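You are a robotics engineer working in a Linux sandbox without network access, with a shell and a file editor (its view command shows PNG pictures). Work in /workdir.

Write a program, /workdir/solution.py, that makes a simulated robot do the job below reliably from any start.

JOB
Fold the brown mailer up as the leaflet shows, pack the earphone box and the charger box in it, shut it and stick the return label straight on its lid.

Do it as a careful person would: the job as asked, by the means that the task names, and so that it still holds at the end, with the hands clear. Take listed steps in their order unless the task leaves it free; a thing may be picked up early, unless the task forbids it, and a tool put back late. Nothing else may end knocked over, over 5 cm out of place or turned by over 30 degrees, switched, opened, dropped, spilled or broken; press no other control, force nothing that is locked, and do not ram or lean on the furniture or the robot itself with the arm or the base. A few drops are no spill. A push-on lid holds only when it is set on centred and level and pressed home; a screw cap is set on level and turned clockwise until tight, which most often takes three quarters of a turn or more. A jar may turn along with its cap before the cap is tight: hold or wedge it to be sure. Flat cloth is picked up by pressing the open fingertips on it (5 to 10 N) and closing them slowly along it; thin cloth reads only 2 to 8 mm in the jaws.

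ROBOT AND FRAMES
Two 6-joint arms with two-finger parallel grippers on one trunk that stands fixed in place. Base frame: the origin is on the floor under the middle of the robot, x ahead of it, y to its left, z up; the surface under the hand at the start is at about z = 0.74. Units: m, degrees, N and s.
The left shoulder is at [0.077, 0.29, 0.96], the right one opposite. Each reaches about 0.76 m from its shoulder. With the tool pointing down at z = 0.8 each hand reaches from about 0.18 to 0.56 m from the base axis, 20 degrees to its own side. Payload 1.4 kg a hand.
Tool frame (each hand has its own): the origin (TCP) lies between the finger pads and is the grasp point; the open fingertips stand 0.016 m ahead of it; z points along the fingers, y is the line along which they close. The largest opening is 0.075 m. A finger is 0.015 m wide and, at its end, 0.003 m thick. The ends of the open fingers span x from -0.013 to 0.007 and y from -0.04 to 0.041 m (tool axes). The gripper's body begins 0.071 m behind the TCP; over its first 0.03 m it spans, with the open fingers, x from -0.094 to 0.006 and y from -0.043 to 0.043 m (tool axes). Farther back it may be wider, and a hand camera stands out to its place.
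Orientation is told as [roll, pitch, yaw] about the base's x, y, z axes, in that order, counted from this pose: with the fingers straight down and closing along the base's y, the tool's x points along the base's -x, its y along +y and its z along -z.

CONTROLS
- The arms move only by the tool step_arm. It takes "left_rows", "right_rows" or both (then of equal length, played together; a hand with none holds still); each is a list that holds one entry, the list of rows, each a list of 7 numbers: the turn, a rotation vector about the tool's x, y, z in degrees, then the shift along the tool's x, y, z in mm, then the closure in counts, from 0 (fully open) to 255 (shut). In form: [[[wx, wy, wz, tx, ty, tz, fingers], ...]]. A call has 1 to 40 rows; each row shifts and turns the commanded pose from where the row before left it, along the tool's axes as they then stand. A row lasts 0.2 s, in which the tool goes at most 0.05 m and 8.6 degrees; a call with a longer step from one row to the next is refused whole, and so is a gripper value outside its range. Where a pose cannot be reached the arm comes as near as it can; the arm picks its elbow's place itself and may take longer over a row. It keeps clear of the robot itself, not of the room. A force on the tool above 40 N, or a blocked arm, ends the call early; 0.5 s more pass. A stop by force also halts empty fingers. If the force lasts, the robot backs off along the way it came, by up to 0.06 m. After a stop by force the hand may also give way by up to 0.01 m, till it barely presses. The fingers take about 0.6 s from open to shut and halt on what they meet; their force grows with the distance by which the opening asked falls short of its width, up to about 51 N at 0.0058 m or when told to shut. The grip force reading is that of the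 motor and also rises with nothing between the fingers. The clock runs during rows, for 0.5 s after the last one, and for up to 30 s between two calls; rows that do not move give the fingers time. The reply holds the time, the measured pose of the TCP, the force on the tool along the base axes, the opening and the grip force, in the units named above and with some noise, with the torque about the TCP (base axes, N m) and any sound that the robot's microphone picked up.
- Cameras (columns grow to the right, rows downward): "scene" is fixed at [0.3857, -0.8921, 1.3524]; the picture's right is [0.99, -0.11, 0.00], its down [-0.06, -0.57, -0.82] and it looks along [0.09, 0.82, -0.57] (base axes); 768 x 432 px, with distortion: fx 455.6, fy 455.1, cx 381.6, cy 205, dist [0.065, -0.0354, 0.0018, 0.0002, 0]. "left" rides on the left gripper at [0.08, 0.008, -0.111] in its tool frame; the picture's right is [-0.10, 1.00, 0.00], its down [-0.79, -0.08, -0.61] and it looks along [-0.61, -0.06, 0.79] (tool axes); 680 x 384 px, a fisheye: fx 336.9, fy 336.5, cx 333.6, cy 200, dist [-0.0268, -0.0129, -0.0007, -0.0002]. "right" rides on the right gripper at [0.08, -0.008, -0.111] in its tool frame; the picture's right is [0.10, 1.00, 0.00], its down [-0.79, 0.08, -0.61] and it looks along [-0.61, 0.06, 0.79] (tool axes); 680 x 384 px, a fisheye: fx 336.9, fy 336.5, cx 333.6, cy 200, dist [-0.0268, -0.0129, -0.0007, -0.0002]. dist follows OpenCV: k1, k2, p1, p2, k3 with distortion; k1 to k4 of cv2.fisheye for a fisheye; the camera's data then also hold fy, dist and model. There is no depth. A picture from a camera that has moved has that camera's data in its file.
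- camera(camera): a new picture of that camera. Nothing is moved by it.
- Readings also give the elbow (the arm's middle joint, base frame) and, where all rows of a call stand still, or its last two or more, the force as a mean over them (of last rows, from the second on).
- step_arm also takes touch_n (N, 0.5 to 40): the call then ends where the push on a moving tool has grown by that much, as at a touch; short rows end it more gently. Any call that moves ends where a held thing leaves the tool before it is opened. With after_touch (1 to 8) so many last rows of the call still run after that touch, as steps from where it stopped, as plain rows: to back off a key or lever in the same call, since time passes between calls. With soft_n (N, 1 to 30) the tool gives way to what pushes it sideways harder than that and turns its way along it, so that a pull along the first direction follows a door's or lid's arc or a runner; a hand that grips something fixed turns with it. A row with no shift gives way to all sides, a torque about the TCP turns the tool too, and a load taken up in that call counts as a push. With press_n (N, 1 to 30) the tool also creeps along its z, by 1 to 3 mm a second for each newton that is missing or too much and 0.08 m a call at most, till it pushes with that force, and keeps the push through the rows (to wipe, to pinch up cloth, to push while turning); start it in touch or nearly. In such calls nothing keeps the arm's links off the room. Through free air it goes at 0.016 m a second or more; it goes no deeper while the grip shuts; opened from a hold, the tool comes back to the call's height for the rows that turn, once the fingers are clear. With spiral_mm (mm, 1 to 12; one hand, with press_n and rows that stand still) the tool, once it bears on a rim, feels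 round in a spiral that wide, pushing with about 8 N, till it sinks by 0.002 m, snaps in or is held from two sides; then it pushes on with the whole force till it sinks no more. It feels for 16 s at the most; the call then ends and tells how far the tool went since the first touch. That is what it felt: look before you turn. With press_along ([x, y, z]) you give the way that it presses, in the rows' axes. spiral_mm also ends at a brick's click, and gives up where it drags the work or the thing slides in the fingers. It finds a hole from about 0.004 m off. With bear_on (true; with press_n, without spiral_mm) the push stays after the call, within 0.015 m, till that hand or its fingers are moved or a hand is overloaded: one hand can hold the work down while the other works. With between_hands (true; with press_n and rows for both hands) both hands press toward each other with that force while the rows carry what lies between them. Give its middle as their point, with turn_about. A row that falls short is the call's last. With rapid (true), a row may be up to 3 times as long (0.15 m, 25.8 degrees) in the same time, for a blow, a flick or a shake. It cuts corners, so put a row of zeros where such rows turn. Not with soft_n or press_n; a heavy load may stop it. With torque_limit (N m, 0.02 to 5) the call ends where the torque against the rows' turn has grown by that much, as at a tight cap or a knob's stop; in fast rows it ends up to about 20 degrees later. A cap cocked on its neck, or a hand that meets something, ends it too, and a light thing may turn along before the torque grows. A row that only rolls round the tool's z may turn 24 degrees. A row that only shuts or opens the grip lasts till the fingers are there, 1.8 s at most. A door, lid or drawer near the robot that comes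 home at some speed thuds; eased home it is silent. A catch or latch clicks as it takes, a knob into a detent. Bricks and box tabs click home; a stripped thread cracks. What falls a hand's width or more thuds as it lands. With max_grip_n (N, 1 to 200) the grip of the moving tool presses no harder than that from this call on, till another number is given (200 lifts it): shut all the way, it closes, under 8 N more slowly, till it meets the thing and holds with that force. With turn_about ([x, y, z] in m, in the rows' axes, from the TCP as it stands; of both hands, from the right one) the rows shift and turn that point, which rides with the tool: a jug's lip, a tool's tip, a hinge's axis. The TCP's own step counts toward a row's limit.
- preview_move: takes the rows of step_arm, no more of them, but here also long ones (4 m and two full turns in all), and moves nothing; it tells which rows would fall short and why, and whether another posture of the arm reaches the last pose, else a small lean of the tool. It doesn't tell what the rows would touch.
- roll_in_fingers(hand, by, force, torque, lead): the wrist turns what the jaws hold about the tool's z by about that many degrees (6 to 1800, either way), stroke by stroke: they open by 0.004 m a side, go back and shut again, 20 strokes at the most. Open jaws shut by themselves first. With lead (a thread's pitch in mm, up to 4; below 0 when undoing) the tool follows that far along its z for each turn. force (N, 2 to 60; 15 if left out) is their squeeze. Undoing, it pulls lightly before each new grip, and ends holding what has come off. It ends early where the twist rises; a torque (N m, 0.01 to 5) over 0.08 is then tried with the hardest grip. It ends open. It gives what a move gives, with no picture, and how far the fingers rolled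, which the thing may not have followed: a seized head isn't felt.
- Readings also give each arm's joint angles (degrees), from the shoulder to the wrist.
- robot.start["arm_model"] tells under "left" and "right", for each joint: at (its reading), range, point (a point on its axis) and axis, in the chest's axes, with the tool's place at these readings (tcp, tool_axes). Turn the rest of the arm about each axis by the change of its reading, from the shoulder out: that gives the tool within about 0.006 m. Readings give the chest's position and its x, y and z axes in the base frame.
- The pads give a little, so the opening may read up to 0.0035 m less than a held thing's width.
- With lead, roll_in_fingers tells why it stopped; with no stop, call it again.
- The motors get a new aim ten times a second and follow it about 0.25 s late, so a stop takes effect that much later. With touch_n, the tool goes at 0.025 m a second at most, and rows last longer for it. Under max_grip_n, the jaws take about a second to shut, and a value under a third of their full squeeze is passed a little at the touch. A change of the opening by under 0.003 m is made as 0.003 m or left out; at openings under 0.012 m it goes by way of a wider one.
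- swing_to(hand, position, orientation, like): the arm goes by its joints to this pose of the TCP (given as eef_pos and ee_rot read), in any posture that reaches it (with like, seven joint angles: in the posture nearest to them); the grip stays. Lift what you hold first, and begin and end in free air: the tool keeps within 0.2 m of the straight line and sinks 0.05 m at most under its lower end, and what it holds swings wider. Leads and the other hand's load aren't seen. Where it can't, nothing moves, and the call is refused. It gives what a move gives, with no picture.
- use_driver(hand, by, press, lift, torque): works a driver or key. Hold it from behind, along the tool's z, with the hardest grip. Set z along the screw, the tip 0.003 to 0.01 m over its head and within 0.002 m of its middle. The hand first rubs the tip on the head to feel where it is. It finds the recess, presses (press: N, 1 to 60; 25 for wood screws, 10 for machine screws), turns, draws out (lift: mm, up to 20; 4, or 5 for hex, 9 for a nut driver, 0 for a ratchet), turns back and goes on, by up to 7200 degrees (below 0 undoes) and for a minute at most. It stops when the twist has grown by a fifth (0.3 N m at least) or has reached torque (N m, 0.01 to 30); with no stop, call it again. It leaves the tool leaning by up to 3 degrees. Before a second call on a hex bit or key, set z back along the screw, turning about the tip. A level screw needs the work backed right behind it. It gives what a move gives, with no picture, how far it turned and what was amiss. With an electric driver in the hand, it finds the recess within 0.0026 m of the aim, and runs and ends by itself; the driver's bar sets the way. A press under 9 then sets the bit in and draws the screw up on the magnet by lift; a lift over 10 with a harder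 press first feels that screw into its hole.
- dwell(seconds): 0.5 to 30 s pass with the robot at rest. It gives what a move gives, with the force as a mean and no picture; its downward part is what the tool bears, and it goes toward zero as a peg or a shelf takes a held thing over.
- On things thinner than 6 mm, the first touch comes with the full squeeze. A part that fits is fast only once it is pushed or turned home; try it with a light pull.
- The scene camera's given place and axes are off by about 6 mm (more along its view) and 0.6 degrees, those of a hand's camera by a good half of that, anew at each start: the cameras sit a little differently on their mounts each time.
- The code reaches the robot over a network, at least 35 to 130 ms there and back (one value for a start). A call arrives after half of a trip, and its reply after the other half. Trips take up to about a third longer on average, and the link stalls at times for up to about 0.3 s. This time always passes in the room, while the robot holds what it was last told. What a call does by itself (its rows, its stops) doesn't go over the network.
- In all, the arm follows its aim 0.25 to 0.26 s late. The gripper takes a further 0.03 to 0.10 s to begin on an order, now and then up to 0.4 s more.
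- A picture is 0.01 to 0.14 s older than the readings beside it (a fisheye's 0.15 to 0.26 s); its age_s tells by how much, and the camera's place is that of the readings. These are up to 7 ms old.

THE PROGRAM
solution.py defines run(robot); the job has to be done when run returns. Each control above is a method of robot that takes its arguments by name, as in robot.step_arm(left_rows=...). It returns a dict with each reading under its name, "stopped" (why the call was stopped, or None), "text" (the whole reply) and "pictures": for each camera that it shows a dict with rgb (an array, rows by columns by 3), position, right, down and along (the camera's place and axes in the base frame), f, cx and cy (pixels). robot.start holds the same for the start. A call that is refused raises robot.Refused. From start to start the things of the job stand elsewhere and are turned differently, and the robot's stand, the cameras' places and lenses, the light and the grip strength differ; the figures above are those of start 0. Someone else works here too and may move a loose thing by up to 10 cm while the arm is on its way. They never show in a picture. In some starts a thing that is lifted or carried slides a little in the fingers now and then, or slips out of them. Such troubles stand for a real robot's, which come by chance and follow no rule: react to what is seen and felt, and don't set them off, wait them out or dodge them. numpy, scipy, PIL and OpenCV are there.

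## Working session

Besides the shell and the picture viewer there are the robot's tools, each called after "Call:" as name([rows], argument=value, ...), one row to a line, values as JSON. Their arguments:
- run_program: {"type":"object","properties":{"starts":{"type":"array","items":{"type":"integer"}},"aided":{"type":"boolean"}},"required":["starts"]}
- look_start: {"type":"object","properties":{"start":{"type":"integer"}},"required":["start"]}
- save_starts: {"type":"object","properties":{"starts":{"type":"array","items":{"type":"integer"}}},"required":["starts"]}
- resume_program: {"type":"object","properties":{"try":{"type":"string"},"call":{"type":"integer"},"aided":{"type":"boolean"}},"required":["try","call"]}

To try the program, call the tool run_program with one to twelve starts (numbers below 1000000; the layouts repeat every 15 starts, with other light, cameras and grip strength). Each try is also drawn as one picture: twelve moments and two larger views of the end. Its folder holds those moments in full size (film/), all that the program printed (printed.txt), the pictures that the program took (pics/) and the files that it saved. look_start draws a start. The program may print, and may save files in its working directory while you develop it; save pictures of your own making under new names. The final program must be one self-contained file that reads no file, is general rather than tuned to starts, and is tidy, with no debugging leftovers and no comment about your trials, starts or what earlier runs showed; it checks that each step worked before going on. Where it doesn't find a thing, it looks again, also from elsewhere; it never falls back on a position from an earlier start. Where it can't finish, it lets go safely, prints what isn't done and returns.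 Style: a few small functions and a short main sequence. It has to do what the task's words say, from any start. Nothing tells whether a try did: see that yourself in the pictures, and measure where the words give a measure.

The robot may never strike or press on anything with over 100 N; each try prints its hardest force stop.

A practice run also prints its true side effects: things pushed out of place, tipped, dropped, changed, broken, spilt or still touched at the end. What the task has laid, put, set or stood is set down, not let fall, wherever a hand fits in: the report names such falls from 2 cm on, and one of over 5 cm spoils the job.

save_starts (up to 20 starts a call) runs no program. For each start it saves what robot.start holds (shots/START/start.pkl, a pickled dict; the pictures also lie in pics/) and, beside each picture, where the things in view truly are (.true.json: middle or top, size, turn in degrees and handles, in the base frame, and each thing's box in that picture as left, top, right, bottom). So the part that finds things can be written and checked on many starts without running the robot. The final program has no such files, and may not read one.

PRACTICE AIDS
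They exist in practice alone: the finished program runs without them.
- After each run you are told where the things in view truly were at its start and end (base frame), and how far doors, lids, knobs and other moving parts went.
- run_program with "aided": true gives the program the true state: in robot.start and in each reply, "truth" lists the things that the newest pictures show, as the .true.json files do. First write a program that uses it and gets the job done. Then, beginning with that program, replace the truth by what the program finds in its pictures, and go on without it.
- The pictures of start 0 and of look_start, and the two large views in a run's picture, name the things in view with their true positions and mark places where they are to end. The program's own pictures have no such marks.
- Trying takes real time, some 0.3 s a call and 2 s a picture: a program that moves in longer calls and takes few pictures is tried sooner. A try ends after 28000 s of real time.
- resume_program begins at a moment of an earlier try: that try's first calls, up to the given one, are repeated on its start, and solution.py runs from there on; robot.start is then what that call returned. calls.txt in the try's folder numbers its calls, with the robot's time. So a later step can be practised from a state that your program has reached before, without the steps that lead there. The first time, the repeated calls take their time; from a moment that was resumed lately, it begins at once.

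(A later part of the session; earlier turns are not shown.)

Call:
run_program(starts=[210,212,215,218,219], aided=true)

```text
start 210: the program ran to its end; ended at 271 s after 187 calls; force stops 0; side effects: none; picture: runs/075_start210/film.png
truly, at the start (base frame, m): brown mailer middle [0.408, -0.189, 0.741], turned -163.0 degrees; earphone box middle [0.379, 0.149, 0.749], turned -128.0 degrees; brown mailer inside top [0.41, -0.192, 0.743], turned -163.0 degrees; charger box middle [0.389, 0.008, 0.75], turned 146.0 degrees; return label middle [0.587, 0.131, 0.815], turned -89.0 degrees; brown mailer right outer wall middle [0.287, -0.226, 0.741], turned to -0.0 degrees (shut 90.0, open 0.0); brown mailer right wall top middle [0.252, -0.236, 0.741], turned to -0.0 degrees (shut 90.0, open 0.0); brown mailer right back ear middle [0.324, -0.307, 0.741], turned to 0.0 degrees (shut 90.0, open 0.0); brown mailer right front ear middle [0.273, -0.137, 0.741], turned to -0.0 degrees (shut 90.0, open 0.0); brown mailer right inner wall middle [0.217, -0.247, 0.741], turned to -0.0 degrees (shut 90.0, open 0.0); brown mailer back wall middle [0.435, -0.275, 0.741], turned to -0.0 degrees (shut 90.0, open 0.0); brown mailer front wall middle [0.382, -0.103, 0.741], turned to 0.0 degrees (shut 90.0, open 0.0); brown mailer right lid wing middle [0.358, -0.39, 0.741], turned to 0.0 degrees (shut 90.0, open 0.0); brown mailer lid middle [0.46, -0.359, 0.741], turned to -0.0 degrees (shut 90.0, open 0.0); brown mailer left outer wall middle [0.53, -0.152, 0.741], turned to -0.0 degrees (shut 90.0, open 0.0); brown mailer left back ear middle [0.544, -0.24, 0.741], turned to 0.0 degrees (shut 90.0, open 0.0)
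truly, at the end (base frame, m): brown mailer middle [0.375, -0.21, 0.757], turned -89.0 degrees; earphone box middle [0.358, 0.107, 0.749], turned -160.0 degrees; brown mailer inside top [0.379, -0.21, 0.757], turned -89.0 degrees; charger box middle [0.517, 0.111, 0.75], turned -118.0 degrees; return label middle [0.525, 0.148, 0.76], turned -67.0 degrees; brown mailer right front ear middle [0.315, -0.327, 0.803], turned to -7.0 degrees (shut 90.0, open 0.0); brown mailer right inner wall middle [0.379, -0.41, 0.757], turned to 0.1 degrees (shut 90.0, open 0.0); brown mailer right wall top middle [0.379, -0.374, 0.757], turned to 0.1 degrees (shut 90.0, open 0.0); brown mailer right outer wall middle [0.378, -0.337, 0.757], turned to 0.1 degrees (shut 90.0, open 0.0); brown mailer right back ear middle [0.464, -0.324, 0.742], turned to 0.2 degrees (shut 90.0, open 0.0); brown mailer front wall middle [0.316, -0.212, 0.805], turned to 65.7 degrees (shut 90.0, open 0.0); brown mailer right lid wing middle [0.554, -0.314, 0.742], turned to 0.2 degrees (shut 90.0, open 0.0); orange day flag middle [0.632, 0.355, 0.77], turned -90.0 degrees; green day flag middle [0.632, 0.293, 0.77], turned -90.0 degrees; purple day flag middle [0.632, 0.417, 0.77], turned -90.0 degrees; brown mailer back wall middle [0.463, -0.209, 0.742], turned to 15.2 degrees (shut 90.0, open 0.0)
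truly, parts that move: brown mailer right outer wall turns from 90 (shut) to 0 (open) degrees: -0 at the start, -0 to 0.3 on the way, 0.1 at the end; brown mailer right wall top turns from 90 (shut) to 0 (open) degrees: -0 at the start, -0.1 to 0.1 on the way, 0.1 at the end; brown mailer right back ear turns from 90 (shut) to 0 (open) degrees: 0 at the start, 0 to 6.9 on the way, 0.2 at the end; brown mailer right front ear turns from 90 (shut) to 0 (open) degrees: -0 at the start, -19.7 to 0.3 on the way, -7 at the end; brown mailer right inner wall turns from 90 (shut) to 0 (open) degrees: -0 at the start, -0 to 0.2 on the way, 0.1 at the end; brown mailer back wall turns from 90 (shut) to 0 (open) degrees: -0 at the start, -0.1 to 47.3 on the way, 15.2 at the end; brown mailer front wall turns from 90 (shut) to 0 (open) degrees: 0 at the start, 0 to 146 on the way, 65.7 at the end; brown mailer right lid wing turns from 90 (shut) to 0 (open) degrees: 0 at the start, 0 to 0.2 on the way, 0.2 at the end
gave up: stand the front wall up the front wall does not stand

start 212: the program ran to its end; ended at 273 s after 184 calls; force stops 0; side effects: none; picture: runs/075_start212/film.png
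truly, at the start (base frame, m): brown mailer middle [0.477, -0.172, 0.741], turned -176.0 degrees; earphone box middle [0.359, 0.197, 0.749], turned 2.0 degrees; brown mailer inside top [0.477, -0.176, 0.743], turned -176.0 degrees; charger box middle [0.368, 0.036, 0.75], turned 29.0 degrees; return label middle [0.52, 0.122, 0.815], turned -121.0 degrees; brown mailer right wall top middle [0.313, -0.185, 0.741], turned to -0.0 degrees (shut 90.0, open 0.0); brown mailer right front ear middle [0.355, -0.093, 0.741], turned to -0.0 degrees (shut 90.0, open 0.0); brown mailer right inner wall middle [0.277, -0.187, 0.741], turned to -0.0 degrees (shut 90.0, open 0.0); brown mailer right outer wall middle [0.35, -0.182, 0.741], turned to -0.0 degrees (shut 90.0, open 0.0); brown mailer right back ear middle [0.368, -0.269, 0.741], turned to 0.0 degrees (shut 90.0, open 0.0); label feeder middle [0.555, 0.101, 0.777], turned -121.0 degrees; brown mailer front wall middle [0.47, -0.083, 0.741], turned to 0.0 degrees (shut 90.0, open 0.0); brown mailer back wall middle [0.483, -0.262, 0.741], turned to -0.0 degrees (shut 90.0, open 0.0); brown mailer right lid wing middle [0.383, -0.358, 0.741], turned to 0.0 degrees (shut 90.0, open 0.0); brown mailer left front ear middle [0.585, -0.075, 0.741], turned to -0.0 degrees (shut 90.0, open 0.0); brown mailer lid middle [0.49, -0.35, 0.741], turned to -0.0 degrees (shut 90.0, open 0.0)
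truly, at the end (base frame, m): brown mailer middle [0.375, -0.232, 0.742], turned -95.0 degrees; earphone box middle [0.443, 0.22, 0.749], turned 1.0 degrees; brown mailer inside top [0.379, -0.233, 0.743], turned -95.0 degrees; charger box middle [0.342, 0.143, 0.75], turned 101.0 degrees; return label middle [0.52, 0.122, 0.815], turned -121.0 degrees; brown mailer right inner wall middle [0.358, -0.431, 0.742], turned to -0.0 degrees (shut 90.0, open 0.0); brown mailer right wall top middle [0.361, -0.395, 0.742], turned to 0.2 degrees (shut 90.0, open 0.0); brown mailer right outer wall middle [0.364, -0.359, 0.742], turned to 0.1 degrees (shut 90.0, open 0.0); brown mailer right front ear middle [0.277, -0.339, 0.742], turned to 0.3 degrees (shut 90.0, open 0.0); brown mailer right back ear middle [0.453, -0.355, 0.742], turned to 0.1 degrees (shut 90.0, open 0.0); brown mailer right lid wing middle [0.544, -0.354, 0.742], turned to -0.1 degrees (shut 90.0, open 0.0); brown mailer front wall middle [0.286, -0.224, 0.742], turned to 0.1 degrees (shut 90.0, open 0.0); label feeder middle [0.555, 0.101, 0.777], turned -121.0 degrees; brown mailer back wall middle [0.465, -0.24, 0.742], turned to -0.0 degrees (shut 90.0, open 0.0); green day flag middle [0.682, 0.343, 0.77], turned -90.0 degrees; orange day flag middle [0.682, 0.405, 0.77], turned -90.0 degrees
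truly, parts that move: brown mailer right wall top turns from 90 (shut) to 0 (open) degrees: -0 at the start, -0 to 0.2 on the way, 0.2 at the end; brown mailer right front ear turns from 90 (shut) to 0 (open) degrees: -0 at the start, -0 to 0.3 on the way, 0.3 at the end; brown mailer right inner wall turns from 90 (shut) to 0 (open) degrees: -0 at the start, -0 to -0 on the way, -0 at the end; brown mailer right outer wall turns from 90 (shut) to 0 (open) degrees: -0 at the start, -0 to 0.1 on the way, 0.1 at the end; brown mailer right back ear turns from 90 (shut) to 0 (open) degrees: 0 at the start, -0.1 to 0.3 on the way, 0.1 at the end; brown mailer front wall turns from 90 (shut) to 0 (open) degrees: 0 at the start, 0 to 0.2 on the way, 0.1 at the end; brown mailer back wall turns from 90 (shut) to 0 (open) degrees: -0 at the start, -0.1 to 0.1 on the way, -0 at the end; brown mailer right lid wing turns from 90 (shut) to 0 (open) degrees: 0 at the start, -0.4 to 0.4 on the way, -0.1 at the end
gave up: crease the back wall the back wall does not come up

start 215: the program ran to its end; ended at 564 s after 379 calls; force stops 0; side effects: none; picture: runs/075_start215/film.png
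truly, at the start (base frame, m): brown mailer middle [0.533, -0.334, 0.741], turned 27.0 degrees; earphone box middle [0.476, 0.034, 0.749], turned 94.0 degrees; brown mailer inside top [0.532, -0.33, 0.743], turned 27.0 degrees; charger box middle [0.56, 0.105, 0.75], turned -70.0 degrees; return label middle [0.658, 0.105, 0.815], turned -112.0 degrees; brown mailer left lid wing middle [0.357, -0.224, 0.741], turned to 0.0 degrees (shut 90.0, open 0.0); brown mailer tuck flap middle [0.413, -0.099, 0.741], turned to -0.0 degrees (shut 90.0, open 0.0); brown mailer lid middle [0.452, -0.175, 0.741], turned to -0.0 degrees (shut 90.0, open 0.0); brown mailer left back ear middle [0.391, -0.307, 0.741], turned to 0.0 degrees (shut 90.0, open 0.0); brown mailer back wall middle [0.492, -0.253, 0.741], turned to -0.0 degrees (shut 90.0, open 0.0); brown mailer left wall top middle [0.388, -0.408, 0.741], turned to -0.0 degrees (shut 90.0, open 0.0); brown mailer left outer wall middle [0.42, -0.392, 0.741], turned to -0.0 degrees (shut 90.0, open 0.0); brown mailer left inner wall middle [0.355, -0.425, 0.741], turned to -0.0 degrees (shut 90.0, open 0.0); brown mailer right lid wing middle [0.547, -0.126, 0.741], turned to 0.0 degrees (shut 90.0, open 0.0); brown mailer right back ear middle [0.595, -0.202, 0.741], turned to 0.0 degrees (shut 90.0, open 0.0); brown mailer left front ear middle [0.471, -0.465, 0.741], turned to -0.0 degrees (shut 90.0, open 0.0)
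truly, at the end (base frame, m): brown mailer middle [0.42, -0.104, 0.741], turned -100.0 degrees; earphone box middle [0.416, -0.135, 0.752], turned 171.0 degrees; brown mailer inside top [0.424, -0.105, 0.743], turned -100.0 degrees; charger box middle [0.611, 0.153, 0.75], turned -20.0 degrees; return label middle [0.621, 0.105, 0.778], turned -122.0 degrees; brown mailer right lid wing middle [0.46, -0.219, 0.863], turned to 0.0 degrees (shut 90.0, open 0.0); brown mailer right wall top middle [0.405, -0.193, 0.809], turned to 81.3 degrees (shut 90.0, open 0.0); brown mailer right front ear middle [0.374, -0.187, 0.774], turned to 89.5 degrees (shut 90.0, open 0.0); brown mailer right outer wall middle [0.404, -0.196, 0.775], turned to 89.6 degrees (shut 90.0, open 0.0); brown mailer right inner wall middle [0.406, -0.189, 0.777], turned to 98.0 degrees (shut 90.0, open 0.0); brown mailer tuck flap middle [0.48, -0.114, 0.948], turned to 0.1 degrees (shut 90.0, open 0.0); brown mailer lid middle [0.478, -0.114, 0.863], turned to -0.6 degrees (shut 90.0, open 0.0); brown mailer front wall middle [0.364, -0.094, 0.775], turned to 89.1 degrees (shut 90.0, open 0.0); brown mailer back wall middle [0.476, -0.114, 0.775], turned to 89.3 degrees (shut 90.0, open 0.0); brown mailer left lid wing middle [0.496, -0.009, 0.863], turned to -0.7 degrees (shut 90.0, open 0.0); brown mailer left wall top middle [0.435, -0.015, 0.809], turned to 82.2 degrees (shut 90.0, open 0.0)
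truly, parts that move: brown mailer left lid wing turns from 90 (shut) to 0 (open) degrees: 0 at the start, -0.8 to 0.3 on the way, -0.7 at the end; brown mailer tuck flap turns from 90 (shut) to 0 (open) degrees: -0 at the start, -0 to 0.2 on the way, 0.1 at the end; brown mailer lid turns from 90 (shut) to 0 (open) degrees: -0 at the start, -4.3 to 3.1 on the way, -0.6 at the end; brown mailer left back ear turns from 90 (shut) to 0 (open) degrees: 0 at the start, -19.9 to 150.4 on the way, 89.5 at the end; brown mailer back wall turns from 90 (shut) to 0 (open) degrees: -0 at the start, -0.1 to 146.3 on the way, 89.3 at the end; brown mailer left wall top turns from 90 (shut) to 0 (open) degrees: -0 at the start, -0.6 to 99.2 on the way, 82.2 at the end; brown mailer left outer wall turns from 90 (shut) to 0 (open) degrees: -0 at the start, -1.2 to 90.4 on the way, 89.6 at the end; brown mailer left inner wall turns from 90 (shut) to 0 (open) degrees: -0 at the start, -0 to 105.6 on the way, 97.1 at the end
gave up: pack the earphone box the earphone box does not lie in the mailer

start 218: the program ran to its end; ended at 188 s after 137 calls; force stops 1, the hardest at 40 N; side effects: none; picture: runs/075_start218/film.png
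truly, at the start (base frame, m): brown mailer middle [0.346, -0.119, 0.741], turned -91.0 degrees; earphone box middle [0.285, 0.273, 0.749], turned 2.0 degrees; brown mailer inside top [0.35, -0.119, 0.743], turned -91.0 degrees; charger box middle [0.406, 0.283, 0.75], turned -30.0 degrees; return label middle [0.547, 0.166, 0.815], turned -59.0 degrees; brown mailer front wall middle [0.256, -0.118, 0.741], turned to 0.0 degrees (shut 90.0, open 0.0); brown mailer left front ear middle [0.259, -0.003, 0.741], turned to -0.0 degrees (shut 90.0, open 0.0); brown mailer left inner wall middle [0.348, 0.081, 0.741], turned to 0.0 degrees (shut 90.0, open 0.0); brown mailer left outer wall middle [0.347, 0.008, 0.741], turned to -0.0 degrees (shut 90.0, open 0.0); brown mailer left wall top middle [0.348, 0.045, 0.741], turned to 0.0 degrees (shut 90.0, open 0.0); label feeder middle [0.582, 0.187, 0.777], turned -59.0 degrees; brown mailer right front ear middle [0.257, -0.233, 0.741], turned to -0.0 degrees (shut 90.0, open 0.0); brown mailer back wall middle [0.436, -0.12, 0.741], turned to -0.0 degrees (shut 90.0, open 0.0); brown mailer right outer wall middle [0.345, -0.246, 0.741], turned to -0.0 degrees (shut 90.0, open 0.0); brown mailer left back ear middle [0.436, -0.005, 0.741], turned to 0.0 degrees (shut 90.0, open 0.0); brown mailer right wall top middle [0.345, -0.283, 0.741], turned to 0.0 degrees (shut 90.0, open 0.0)
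truly, at the end (base frame, m): brown mailer middle [0.354, -0.206, 0.742], turned -90.0 degrees; earphone box middle [0.285, 0.273, 0.749], turned 2.0 degrees; brown mailer inside top [0.358, -0.206, 0.743], turned -90.0 degrees; charger box middle [0.406, 0.283, 0.75], turned -30.0 degrees; return label middle [0.547, 0.166, 0.815], turned -59.0 degrees; brown mailer right inner wall middle [0.353, -0.406, 0.742], turned to -0.0 degrees (shut 90.0, open 0.0); brown mailer right wall top middle [0.354, -0.37, 0.742], turned to 0.2 degrees (shut 90.0, open 0.0); brown mailer right outer wall middle [0.354, -0.333, 0.742], turned to 0.0 degrees (shut 90.0, open 0.0); brown mailer right front ear middle [0.265, -0.321, 0.742], turned to 0.2 degrees (shut 90.0, open 0.0); brown mailer right back ear middle [0.441, -0.321, 0.75], turned to 0.5 degrees (shut 90.0, open 0.0); brown mailer right lid wing middle [0.528, -0.313, 0.774], turned to 0.0 degrees (shut 90.0, open 0.0); brown mailer front wall middle [0.264, -0.206, 0.742], turned to 0.0 degrees (shut 90.0, open 0.0); green day flag middle [0.582, 0.443, 0.77], turned -90.0 degrees; label feeder middle [0.582, 0.187, 0.777], turned -59.0 degrees; brown mailer back wall middle [0.443, -0.206, 0.75], turned to 15.6 degrees (shut 90.0, open 0.0); orange day flag middle [0.582, 0.505, 0.77], turned -90.0 degrees
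truly, parts that move: brown mailer front wall turns from 90 (shut) to 0 (open) degrees: 0 at the start, 0 to 0.8 on the way, 0 at the end; brown mailer left front ear turns from 90 (shut) to 0 (open) degrees: -0 at the start, -0 to 0.1 on the way, 0.1 at the end; brown mailer left inner wall turns from 90 (shut) to 0 (open) degrees: 0 at the start, 0 to 0.6 on the way, 0.2 at the end; brown mailer left outer wall turns from 90 (shut) to 0 (open) degrees: -0 at the start, -0.6 to 0.1 on the way, 0 at the end; brown mailer left wall top turns from 90 (shut) to 0 (open) degrees: 0 at the start, -0.5 to 0 on the way, -0.3 at the end; brown mailer right front ear turns from 90 (shut) to 0 (open) degrees: -0 at the start, -0 to 0.2 on the way, 0.2 at the end; brown mailer back wall turns from 90 (shut) to 0 (open) degrees: -0 at the start, -0 to 48.7 on the way, 15.6 at the end; brown mailer right outer wall turns from 90 (shut) to 0 (open) degrees: -0 at the start, -0 to 0.1 on the way, 0 at the end
gave up: crease the front wall a move was stopped

start 219: the program ran to its end; ended at 530 s after 346 calls; force stops 0; side effects: none; picture: runs/075_start219/film.png
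truly, at the start (base frame, m): brown mailer middle [0.342, -0.126, 0.741], turned -66.0 degrees; earphone box middle [0.225, 0.214, 0.749], turned -97.0 degrees; brown mailer inside top [0.345, -0.124, 0.743], turned -66.0 degrees; charger box middle [0.411, 0.144, 0.75], turned -121.0 degrees; return label middle [0.518, 0.157, 0.815], turned -102.0 degrees; brown mailer left inner wall middle [0.259, 0.056, 0.741], turned to 0.0 degrees (shut 90.0, open 0.0); brown mailer left back ear middle [0.375, 0.015, 0.741], turned to 0.0 degrees (shut 90.0, open 0.0); brown mailer left lid wing middle [0.46, 0.045, 0.741], turned to 0.0 degrees (shut 90.0, open 0.0); brown mailer left wall top middle [0.274, 0.023, 0.741], turned to 0.0 degrees (shut 90.0, open 0.0); label feeder middle [0.558, 0.148, 0.777], turned -102.0 degrees; brown mailer left front ear middle [0.213, -0.058, 0.741], turned to -0.0 degrees (shut 90.0, open 0.0); brown mailer front wall middle [0.26, -0.163, 0.741], turned to 0.0 degrees (shut 90.0, open 0.0); brown mailer left outer wall middle [0.289, -0.01, 0.741], turned to -0.0 degrees (shut 90.0, open 0.0); green day flag middle [0.532, 0.343, 0.77], turned -90.0 degrees; brown mailer back wall middle [0.424, -0.089, 0.741], turned to -0.0 degrees (shut 90.0, open 0.0); brown mailer right front ear middle [0.308, -0.267, 0.741], turned to -0.0 degrees (shut 90.0, open 0.0)
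truly, at the end (base frame, m): brown mailer middle [0.339, -0.02, 0.741], turned -95.0 degrees; earphone box middle [0.225, 0.214, 0.749], turned -97.0 degrees; brown mailer inside top [0.343, -0.021, 0.743], turned -95.0 degrees; charger box middle [0.326, 0.202, 0.75], turned -80.0 degrees; return label middle [0.518, 0.157, 0.815], turned -102.0 degrees; brown mailer right lid wing middle [0.388, -0.132, 0.863], turned to 0.1 degrees (shut 90.0, open 0.0); brown mailer right wall top middle [0.33, -0.11, 0.809], turned to 80.7 degrees (shut 90.0, open 0.0); brown mailer left lid wing middle [0.408, 0.08, 0.863], turned to -0.1 degrees (shut 90.0, open 0.0); brown mailer right outer wall middle [0.33, -0.113, 0.775], turned to 89.6 degrees (shut 90.0, open 0.0); green day flag middle [0.532, 0.343, 0.77], turned -90.0 degrees; brown mailer left wall top middle [0.348, 0.07, 0.809], turned to 81.9 degrees (shut 90.0, open 0.0); orange day flag middle [0.532, 0.405, 0.77], turned -90.0 degrees; brown mailer tuck flap middle [0.4, -0.026, 0.948], turned to 1.1 degrees (shut 90.0, open 0.0); brown mailer left outer wall middle [0.348, 0.073, 0.775], turned to 89.6 degrees (shut 90.0, open 0.0); brown mailer left inner wall middle [0.347, 0.066, 0.776], turned to 97.4 degrees (shut 90.0, open 0.0); purple day flag middle [0.532, 0.467, 0.77], turned -90.0 degrees
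truly, parts that move: brown mailer left inner wall turns from 90 (shut) to 0 (open) degrees: 0 at the start, -0.4 to 109.9 on the way, 97.4 at the end; brown mailer left back ear turns from 90 (shut) to 0 (open) degrees: 0 at the start, -19.8 to 139.5 on the way, 89.5 at the end; brown mailer left lid wing turns from 90 (shut) to 0 (open) degrees: 0 at the start, -0.1 to 0 on the way, -0.1 at the end; brown mailer left wall top turns from 90 (shut) to 0 (open) degrees: 0 at the start, -0.5 to 99.1 on the way, 81.9 at the end; brown mailer left front ear turns from 90 (shut) to 0 (open) degrees: -0 at the start, -54.6 to 159.4 on the way, 89.5 at the end; brown mailer front wall turns from 90 (shut) to 0 (open) degrees: 0 at the start, 0 to 157.1 on the way, 89.1 at the end; brown mailer left outer wall turns from 90 (shut) to 0 (open) degrees: -0 at the start, -0.7 to 90.4 on the way, 89.6 at the end; brown mailer back wall turns from 90 (shut) to 0 (open) degrees: -0 at the start, -0 to 146.4 on the way, 89 at the end
gave up: pack the earphone box a move was stopped
```

```bash
cd /workdir; cut -c1-230 runs/075_start210/log.txt
```

```text
  30 sights right 9 9 [ 0.4 -4.   2. ]
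  59 sights left 9 9 [ 1.  -3.2 -2. ]
  59 calibrated [1.5 1.5 1.6 2.4 0.8 2.2 2.  1.3 0.5 0.5 0.9 2.2 1.3 2.2 0.8 1.6 1.4 3.1] [ 404.7 -195.6] -164.03182290256723 true [ 408. -189.] -163.0 [ 0.8 -0.3 -1.  -0.9 -0.1  0.1] [-1.  -0.2 -0.9  1.1 -0.5 -3.1]
== DONE find the blank (cpu 8) resume at 59 t 71.0
  73 near 0.56 [ 245. -100.] 180.0
  73 left 0.79 [470. 206.] 90.0
  73 right 0.52 [ 470. -516.] -90.0
  73 leaflet 0.55 [ 715. -100.] 0.0
  73 things [('earphone box', '0.92', array([381., 145.]), -39), ('charger box', '0.73', array([388.,   3.]), -124), ('label', '0.50', array([589., 122.]), -90)]
== DONE find the other things (cpu 2) resume at 72 t 89.8
  73 best pose [ 360. -220.] -90 cost 6 now 371 room 8 @10 clear 36 support 59 free 60
  73 best pose [ 400. -180.] -100 cost 1 now 255 room 13 @14 clear 43 support 83 free 85
  73 best pose [380. -60.] -100 cost 0 now 374 room 28 @10 clear 19 support 63 free 125
  73 gap earphone box -3
  73 park earphone box (0, 12) [360. 100.] -70 cost 6
  77 find earphone box 0.97 [379. 141.] -40 is [379. 149. 749.] yaw -128.0 tilt 0 z [0.74, 0.758]
  80 find earphone box 0.97 [379. 141.] -40 is [379. 149. 749.] yaw -128.0 tilt 0 z [0.74, 0.758]
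gripped  82 l tip [  53.6 -324.7    1.5] goal [  56.3 -322.9    3. ] F [ 0.6 -0.2  1.8] op 48.7
set down 84 l tip [  20.3 -295.9    2.1] goal [  24.4 -295.5    3. ] F [ 0.5 -0.5  3. ] op 48.7
  86 gap charger box -20
  86 park charger box (0, 38) [520. 100.] -30 cost 11
  89 find charger box 0.94 [387.  -2.] -124 is [389.   8. 750.] yaw 146.0 tilt 0 z [0.74, 0.76]
  92 find charger box 0.94 [387.  -3.] -126 is [389.   8. 750.] yaw 146.0 tilt 0 z [0.74, 0.76]
gripped  94 l tip [  26.5 -203.4    1.7] goal [  27.4 -201.1    3. ] F [-0.1 -0.7  2.4] op 45.9
set down 96 l tip [ 178.7 -245.1   -0.1] goal [ 182.1 -242.8    3. ] F [-4.1 -3.9  4.5] op 45.6
look 103 r  180 0.95 d [0.4 0.3 3.7] box [ 405. -194.] -164 true [ 408. -189.] -163.0 
  103 spots [-60. -90.   0. 265.] cost 0
  106 stroke to [ 374.6 -201.2] -127
look 108 r  91 0.95 d [-27.4  -4.4   2.4] box [ 384. -195.] -140 true [ 391. -189.] -140.0 
  109 spots [-190.    0.   60.  180.] cost 0
  112 stroke to [ 362.7 -213.1] -102
look 114 r  98 0.84 d [-7.9  3.7 -2.1] box [ 372. -199.] -114 true [ 378. -193.] -114.0 
  115 spots [-190.    0.  190.    0.] cost 0
  118 stroke to [ 360. -220.] -90
look 120 r  127 0.97 d [-2.7  4.2 -1.9] box [ 370. -219.] -98 true [ 374. -208.] -97.0 
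  121 stroke to [ 360. -220.] -90
look 123 r  119 0.92 d [-0.3 -3.1  0.3] box [ 364. -220.] -91 true [ 368. -211.] -90.0 
== DONE lay the blank out (cpu 9) resume at 124 t 177.2
look 127 l  261 0.93 d [-3.   0.2 -1.2] box [ 364. -216.] -91 true [ 368. -210.] -90.0 
look 131 r  125 0.66 d [0.1 0.4 0.5] box [ 363. -217.] -91 true [ 368. -210.] -90.0 
look 134 r  125 0.64 d [-0.  -0.3 -0.4] box [ 363. -217.] -91 true [ 368. -210.] -90.0 
edge     138 r tip [109.5 119.8  -4.9] goal [111.  119.    0.3] F [ 0.  -2.1 27.7] op 61.1
top      139 r tip [111.1  96.2  42.1] goal [110.9  99.   49. ] F [ 0.3  2.7 13.8] op 59.8
look 145 r  132 0.56 d [-2.8  0.3 -2.7] box [ 365. -220.] -91 true [ 367. -210.] -90.0 back 15(15)
== DONE crease the back wall (cpu 1) resume at 144 t 210.8
look 148 r  72 0.55 d [ 7.5 -0.5 -0.5] box [ 365. -215.] -91 true [ 367. -210.] -90.0 
look 151 r  67 0.67 d [ 1.2 -1.4 -1. ] box [ 365. -214.] -91 true [ 367. -210.] -90.0 
  NOTE 154 220.4 ["right hand out of reach, approached as far as the arm can: row 7 (row 7: the arm would meet the robot's body; short by 0.004 m and 1.0 degrees)"]
  NOTE 155 221.6 ["right hand out of reach, approached as far as the arm can: row 1 (row 1: the arm would meet the robot's body; short by 0.014 m and 3.0 degrees)"]
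edge     155 r tip [  47.1 -128.3   -4.7] goal [  45.  -123.     0.1] F [ 1.7  1.6 24.2] op 66.7
top      156 r tip [ 48.1 -97.7  44.1] goal [  45.  -100.1   50.4] F [ 1.5 -3.8 14.7] op 62.9
DESYNC   161 r tip [130.    1.2 111. ] goal [129.9  -0.4 109.8] F [-0.2 -0.7 -1.4] op 71.9
look 163 r  132 0.57 d [-7.   0.  -0.2] box [ 366. -220.] -91 true [ 367. -211.] -90.0 front 20(20)
== DONE crease the front wall (cpu 1) resume at 162 t 231.9
look 166 r  113 0.65 d [6.7 1.3 0.9] box [ 364. -214.] -91 true [ 367. -211.] -90.0 front 19(20)
bite     167 r tip [ -19.2 -116.4    9.5] goal [ -20.  -119.7   10.1] F [ 2.  -5.6  1.4] op 75.0
over 22 6.9 171 r tip [-18.3 -12.9  23.6] goal [-20.   -6.1  28.3] F [-0.4 -2.7 19.8] op 75.0
  ANG  172 ([0.373, -0.211, 0.741], -89.0, 0) back=15 front=146 Lfronte=-20 Rfronte=-20
look 176 r  130 0.68 d [-6.9 -9.6  0.8] box [ 369. -221.] -90 true [ 373. -211.] -89.0 front 66(65) Rfronte -7(-7) Lfronte -30(-7)
!! FAILED 176 the front wall does not stand ['fold_front:107', 'require:85']
  ANG failed 179 ([0.373, -0.211, 0.742], -89.0, 0) front=65 Lfronte=-7 Rfronte=-7
== failure resume at 175 t 252.3
GAVE UP stand the front wall up the front wall does not stand
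```

View /workdir/runs/075_start210/film.png

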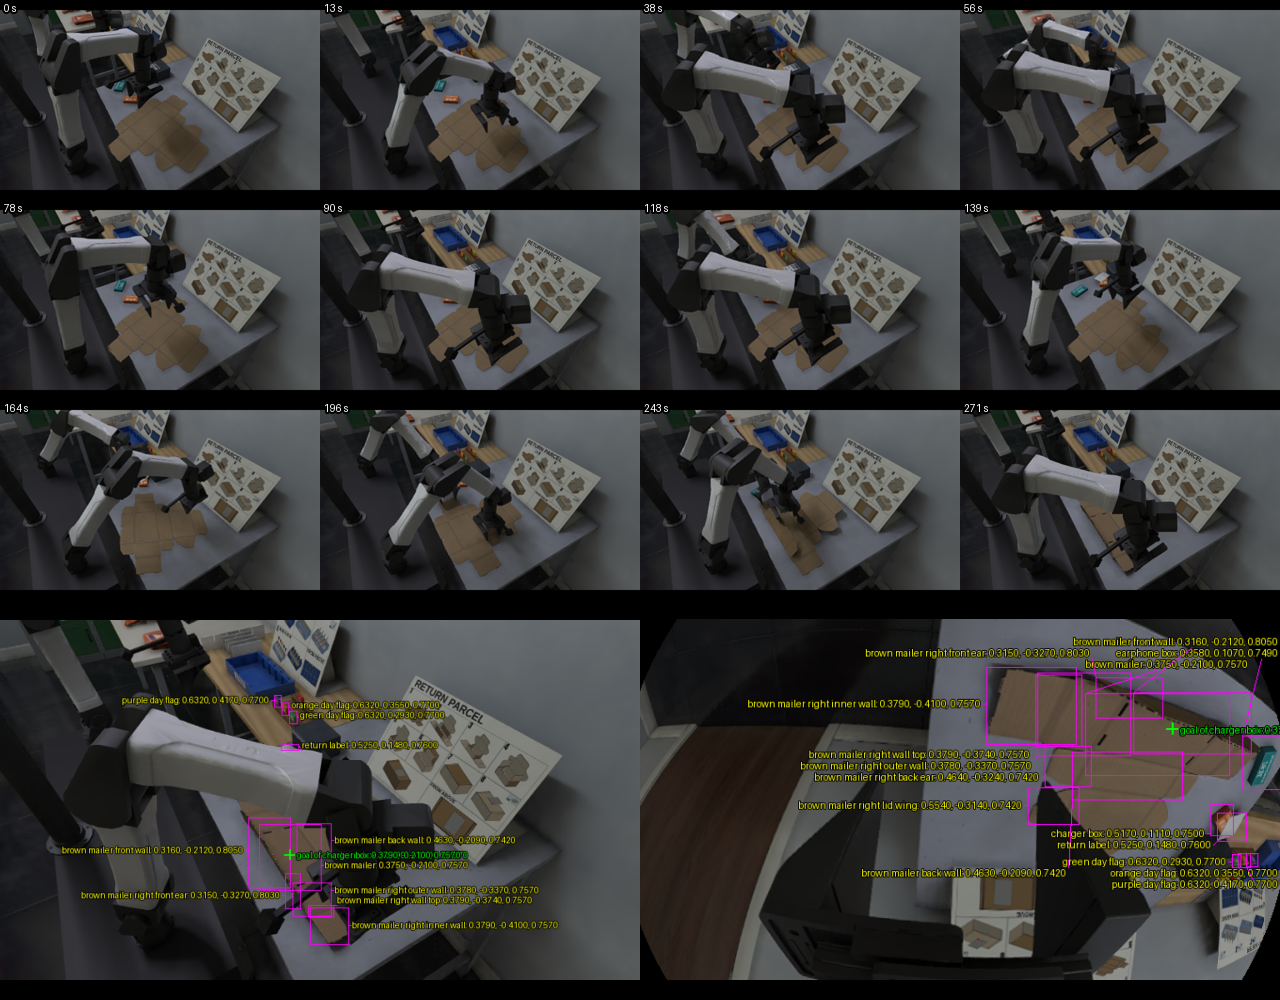

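```bash
cd /workdir && cut -c1-230 runs/075_start212/log.txt | sed 's/resume at/@/'; echo; cut -c1-230 runs/075_start218/log.txt | sed 's/resume at/@/'
```

```text
  30 sights right 9 9 [-1.9 -3.9  7.1]
  59 sights left 9 9 [ 4.8  3.1 -4.4]
  59 calibrated [2.2 2.4 1.7 1.1 0.8 2.4 1.  1.4 0.9 0.6 1.7 4.5 0.6 1.5 3.5 1.7 1.8 0.9] [ 471.2 -171.8] -176.02838895688473 true [ 477. -172.] -176.0 [ 0.6 -0.6 -0.6  0.9  1.9 -0.7] [ 0.1 -0.3 -0.8  1.   0.9  1.8]
== DONE find the blank (cpu 8) @ 59 t 70.5
  81 near 0.77 [ 293. -100.] 180.0
  81 left 0.86 [470. 266.] 90.0
  81 right 0.30 [ 470. -456.] -90.0
  81 leaflet 0.75 [ 792.6 -116.9] -3.0000000000000004
  81 things [('earphone box', '0.94', array([355., 198.]), -88), ('charger box', '0.71', array([361.,  39.]), -56), ('label', '0.52', array([515., 126.]), -121)]
== DONE find the other things (cpu 4) @ 80 t 97.0
  81 best pose [ 370. -240.] -95 cost 18 now 448 room 3 @2 clear 3 support 13 free 100
  81 best pose [ 390. -160.] -95 cost 5 now 380 room 9 @2 clear 31 support 33 free 22
  81 best pose [370. -20.] -90 cost 1 now 443 room 13 @10 clear 38 support 21 free 43
  81 gap earphone box 3
  81 park earphone box (0, 12) [440. 220.] -90 cost 3
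  84 find earphone box 0.97 [355. 199.] -89 is [359. 197. 749.] yaw 2.0 tilt 0 z [0.74, 0.758]
  87 find earphone box 0.97 [355. 199.] -89 is [359. 197. 749.] yaw 2.0 tilt 0 z [0.74, 0.758]
gripped  89 l tip [-106.8 -378.6    1.1] goal [-104.2 -378.7    3. ] F [0.7 0.3 2.2] op 48.8
set down 91 l tip [ -21.9 -395.5   -0.3] goal [ -17.9 -394.     3. ] F [0.3 0.7 5.6] op 48.8
  93 gap charger box -20
  93 park charger box (180, 12) [340. 140.] 10 cost 11
  96 find charger box 0.91 [362.  34.] -62 is [368.  36. 750.] yaw 29.0 tilt 0 z [0.74, 0.76]
  99 find charger box 0.92 [360.  32.] -62 is [368.  36. 750.] yaw 29.0 tilt 0 z [0.74, 0.76]
gripped  101 l tip [ -84.5 -216.4    0.9] goal [ -84.  -216.7    3. ] F [-0.4 -0.   2.2] op 45.5
set down 103 l tip [-113.4 -336.5    1.1] goal [-110.7 -334.1    3. ] F [-0.9  0.2  4.5] op 45.5
look 109 r  185 0.87 d [1.3 0.2 2.7] box [ 473. -170.] -176 true [ 477. -172.] -176.0 
  109 spots [-60. -90.  60. 180.] cost 0
  112 stroke to [ 417.4 -193.5] -139
look 114 r  114 0.76 d [-13.3   3.5   0.1] box [ 448. -184.] -156 true [ 454. -184.] -157.0 
  115 spots [-125.    0.   60.  180.] cost 2
  118 stroke to [ 392.3 -213.3] -119
look 120 r  115 0.90 d [-18.7  11.3  -0.5] box [ 410. -195.] -135 true [ 418. -195.] -136.0 
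  121 spots [-190.    0.   60.  180.] cost 0
  124 stroke to [ 372.7 -236.1] -98
look 126 r  101 0.86 d [-17.8  14.4   0.2] box [ 374. -220.] -112 true [ 381. -220.] -113.0 
  127 spots [-190.    0.  125.    0.] cost 0
  130 stroke to [ 370. -240.] -95
look 132 r  102 0.77 d [-5.  -4.9 -2.3] box [ 374. -243.] -98 true [ 380. -238.] -98.0 
  133 stroke to [ 370. -240.] -95
look 135 r  102 0.78 d [ 3.1 -0.4  0.4] box [ 370. -237.] -95 true [ 376. -233.] -95.0 
== DONE lay the blank out (cpu 9) @ 136 t 193.0
look 139 l  247 0.85 d [-3.3 -1.2 -1.2] box [ 370. -234.] -95 true [ 376. -233.] -95.0 
look 143 r  120 0.66 d [-0.4  0.6  0.8] box [ 369. -234.] -95 true [ 376. -233.] -95.0 
look 146 r  124 0.67 d [-0.4 -0.7 -0.9] box [ 369. -234.] -95 true [ 376. -233.] -95.0 
edge     150 r tip [111.  114.6  -2.3] goal [111.  104.9   0.9] F [-0.2 -1.2 26.1] op 32.8
look 154 r  120 0.66 d [-1.4 -0.  -0.1] box [ 370. -236.] -95 true [ 376. -233.] -95.0 
look 157 r  126 0.69 d [-0.4 -0.2 -0.1] box [ 370. -236.] -95 true [ 376. -233.] -95.0 
edge     161 r tip [110.5 119.2  -5.3] goal [111.  116.6  -0.7] F [-0.1 -1.4 26.9] op 56.5
look 165 r  121 0.66 d [ 0.1  0.8 -0.4] box [ 369. -237.] -95 true [ 376. -233.] -95.0 
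look 168 r  114 0.62 d [ 1.2 -0.4 -0.3] box [ 369. -237.] -95 true [ 376. -233.] -95.0 
edge     172 r tip [109.6 116.4  -3.2] goal [111.  110.5   1.1] F [ 0.4 -1.7 25.2] op 44.0
!! FAILED 173 the back wall does not come up ['pry:64']
  ANG failed 176 ([0.375, -0.233, 0.742], -95.0, 0) 
== failure @ 173 t 254.2
GAVE UP crease the back wall the back wall does not come up

  30 sights right 9 9 [-0.6  1.6 -4.2]
  59 sights left 9 9 [-2.2 -1.9  3.6]
  59 calibrated [1.  0.8 2.8 1.1 2.2 4.2 1.1 1.6 1.5 1.1 1.  3.3 1.4 2.3 2.7 2.3 1.2 0.8] [ 354.6 -116.3] -90.06128402408912 true [ 346. -119.] -91.0 [-0.5 -0.2 -1.4 -1.1  0.  -1.9] [-0.4 -1.1 -0.3 -3.1 -2.3 -2.5]
== DONE find the blank (cpu 8) @ 59 t 77.1
  80 near 0.53 [ 206. -100.] 180.0
  80 left 0.77 [470. 368.] 90.0
  80 right 0.49 [ 470. -357.] -90.0
  80 leaflet 0.74 [ 696.7 -111.9] -3.0000000000000004
  80 things [('earphone box', '0.95', array([291., 278.]), -88), ('charger box', '0.73', array([412., 290.]), -121), ('label', '0.57', array([552., 173.]), -59)]
== DONE find the other things (cpu 4) @ 79 t 102.3
  80 best pose [ 360. -200.] -90 cost 14 now 27 room 4 @9 clear 46 support 7 free 35
  80 best pose [ 400. -120.] -95 cost 0 now 31 room 19 @2 clear 35 support 130 free 87
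  80 best pose [350. -20.] -90 cost 0 now 58 room 15 @10 clear 35 support 88 free 148
  80 gap charger box 46
  80 gap earphone box 63
look 84 r  215 0.95 d [ 0.9 -0.3 -1.2] box [ 355. -115.] -90 true [ 346. -119.] -91.0 
  84 spots [-190.    0.  125.    0.] cost 0
  87 stroke to [ 360. -200.] -90
look 89 r  106 0.71 d [ 0.9 -6.   1.7] box [ 364. -186.] -89 true [ 354. -187.] -90.0 
  90 stroke to [ 360. -200.] -90
look 92 r  104 0.70 d [-4.5  2.8 -0.6] box [ 359. -202.] -90 true [ 349. -205.] -91.0 
== DONE lay the blank out (cpu 6) @ 93 t 124.4
look 96 l  259 0.94 d [ 0.7 -0.6 -1.6] box [ 361. -202.] -90 true [ 349. -205.] -91.0 
look 100 r  133 0.68 d [0.9 1.9 0.8] box [ 359. -202.] -90 true [ 349. -205.] -91.0 
look 103 r  155 0.82 d [ 0.7 -0.2 -1. ] box [ 359. -202.] -90 true [ 349. -205.] -91.0 
edge     107 r tip [110.7 120.   -1.7] goal [111.  119.6   0.2] F [-0.1 -2.6 29.8] op 62.3
top      108 r tip [111.6  95.4  45. ] goal [110.9  98.9  48.9] F [ 0.3 -3.2 19.1] op 59.7
look 114 r  162 0.74 d [-2.1  2.5  0.9] box [ 357. -204.] -91 true [ 349. -205.] -91.0 back 16(16)
== DONE crease the back wall (cpu 1) @ 113 t 157.5
look 118 r  86 0.74 d [ 6.3 -3.4 -3.3] box [ 358. -199.] -91 true [ 349. -205.] -91.0 
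look 122 r  75 0.82 d [ 1.7 -2.1 -2.6] box [ 359. -199.] -90 true [ 349. -205.] -91.0 
  NOTE 126 169.4 ['stopped in row 1 (right hand): the force on the tool passed its limit at 40 N (the readings are from after the stop); the commanded pose is now the measured one']
!! FAILED 126 a move was stopped ['pry:51', 'go:140', 'move:37', 'move:130', 'require:85']
  ANG failed 129 ([0.351, -0.206, 0.741], -90.0, 0) back=16
== failure @ 126 t 169.4
GAVE UP crease the front wall a move was stopped
```

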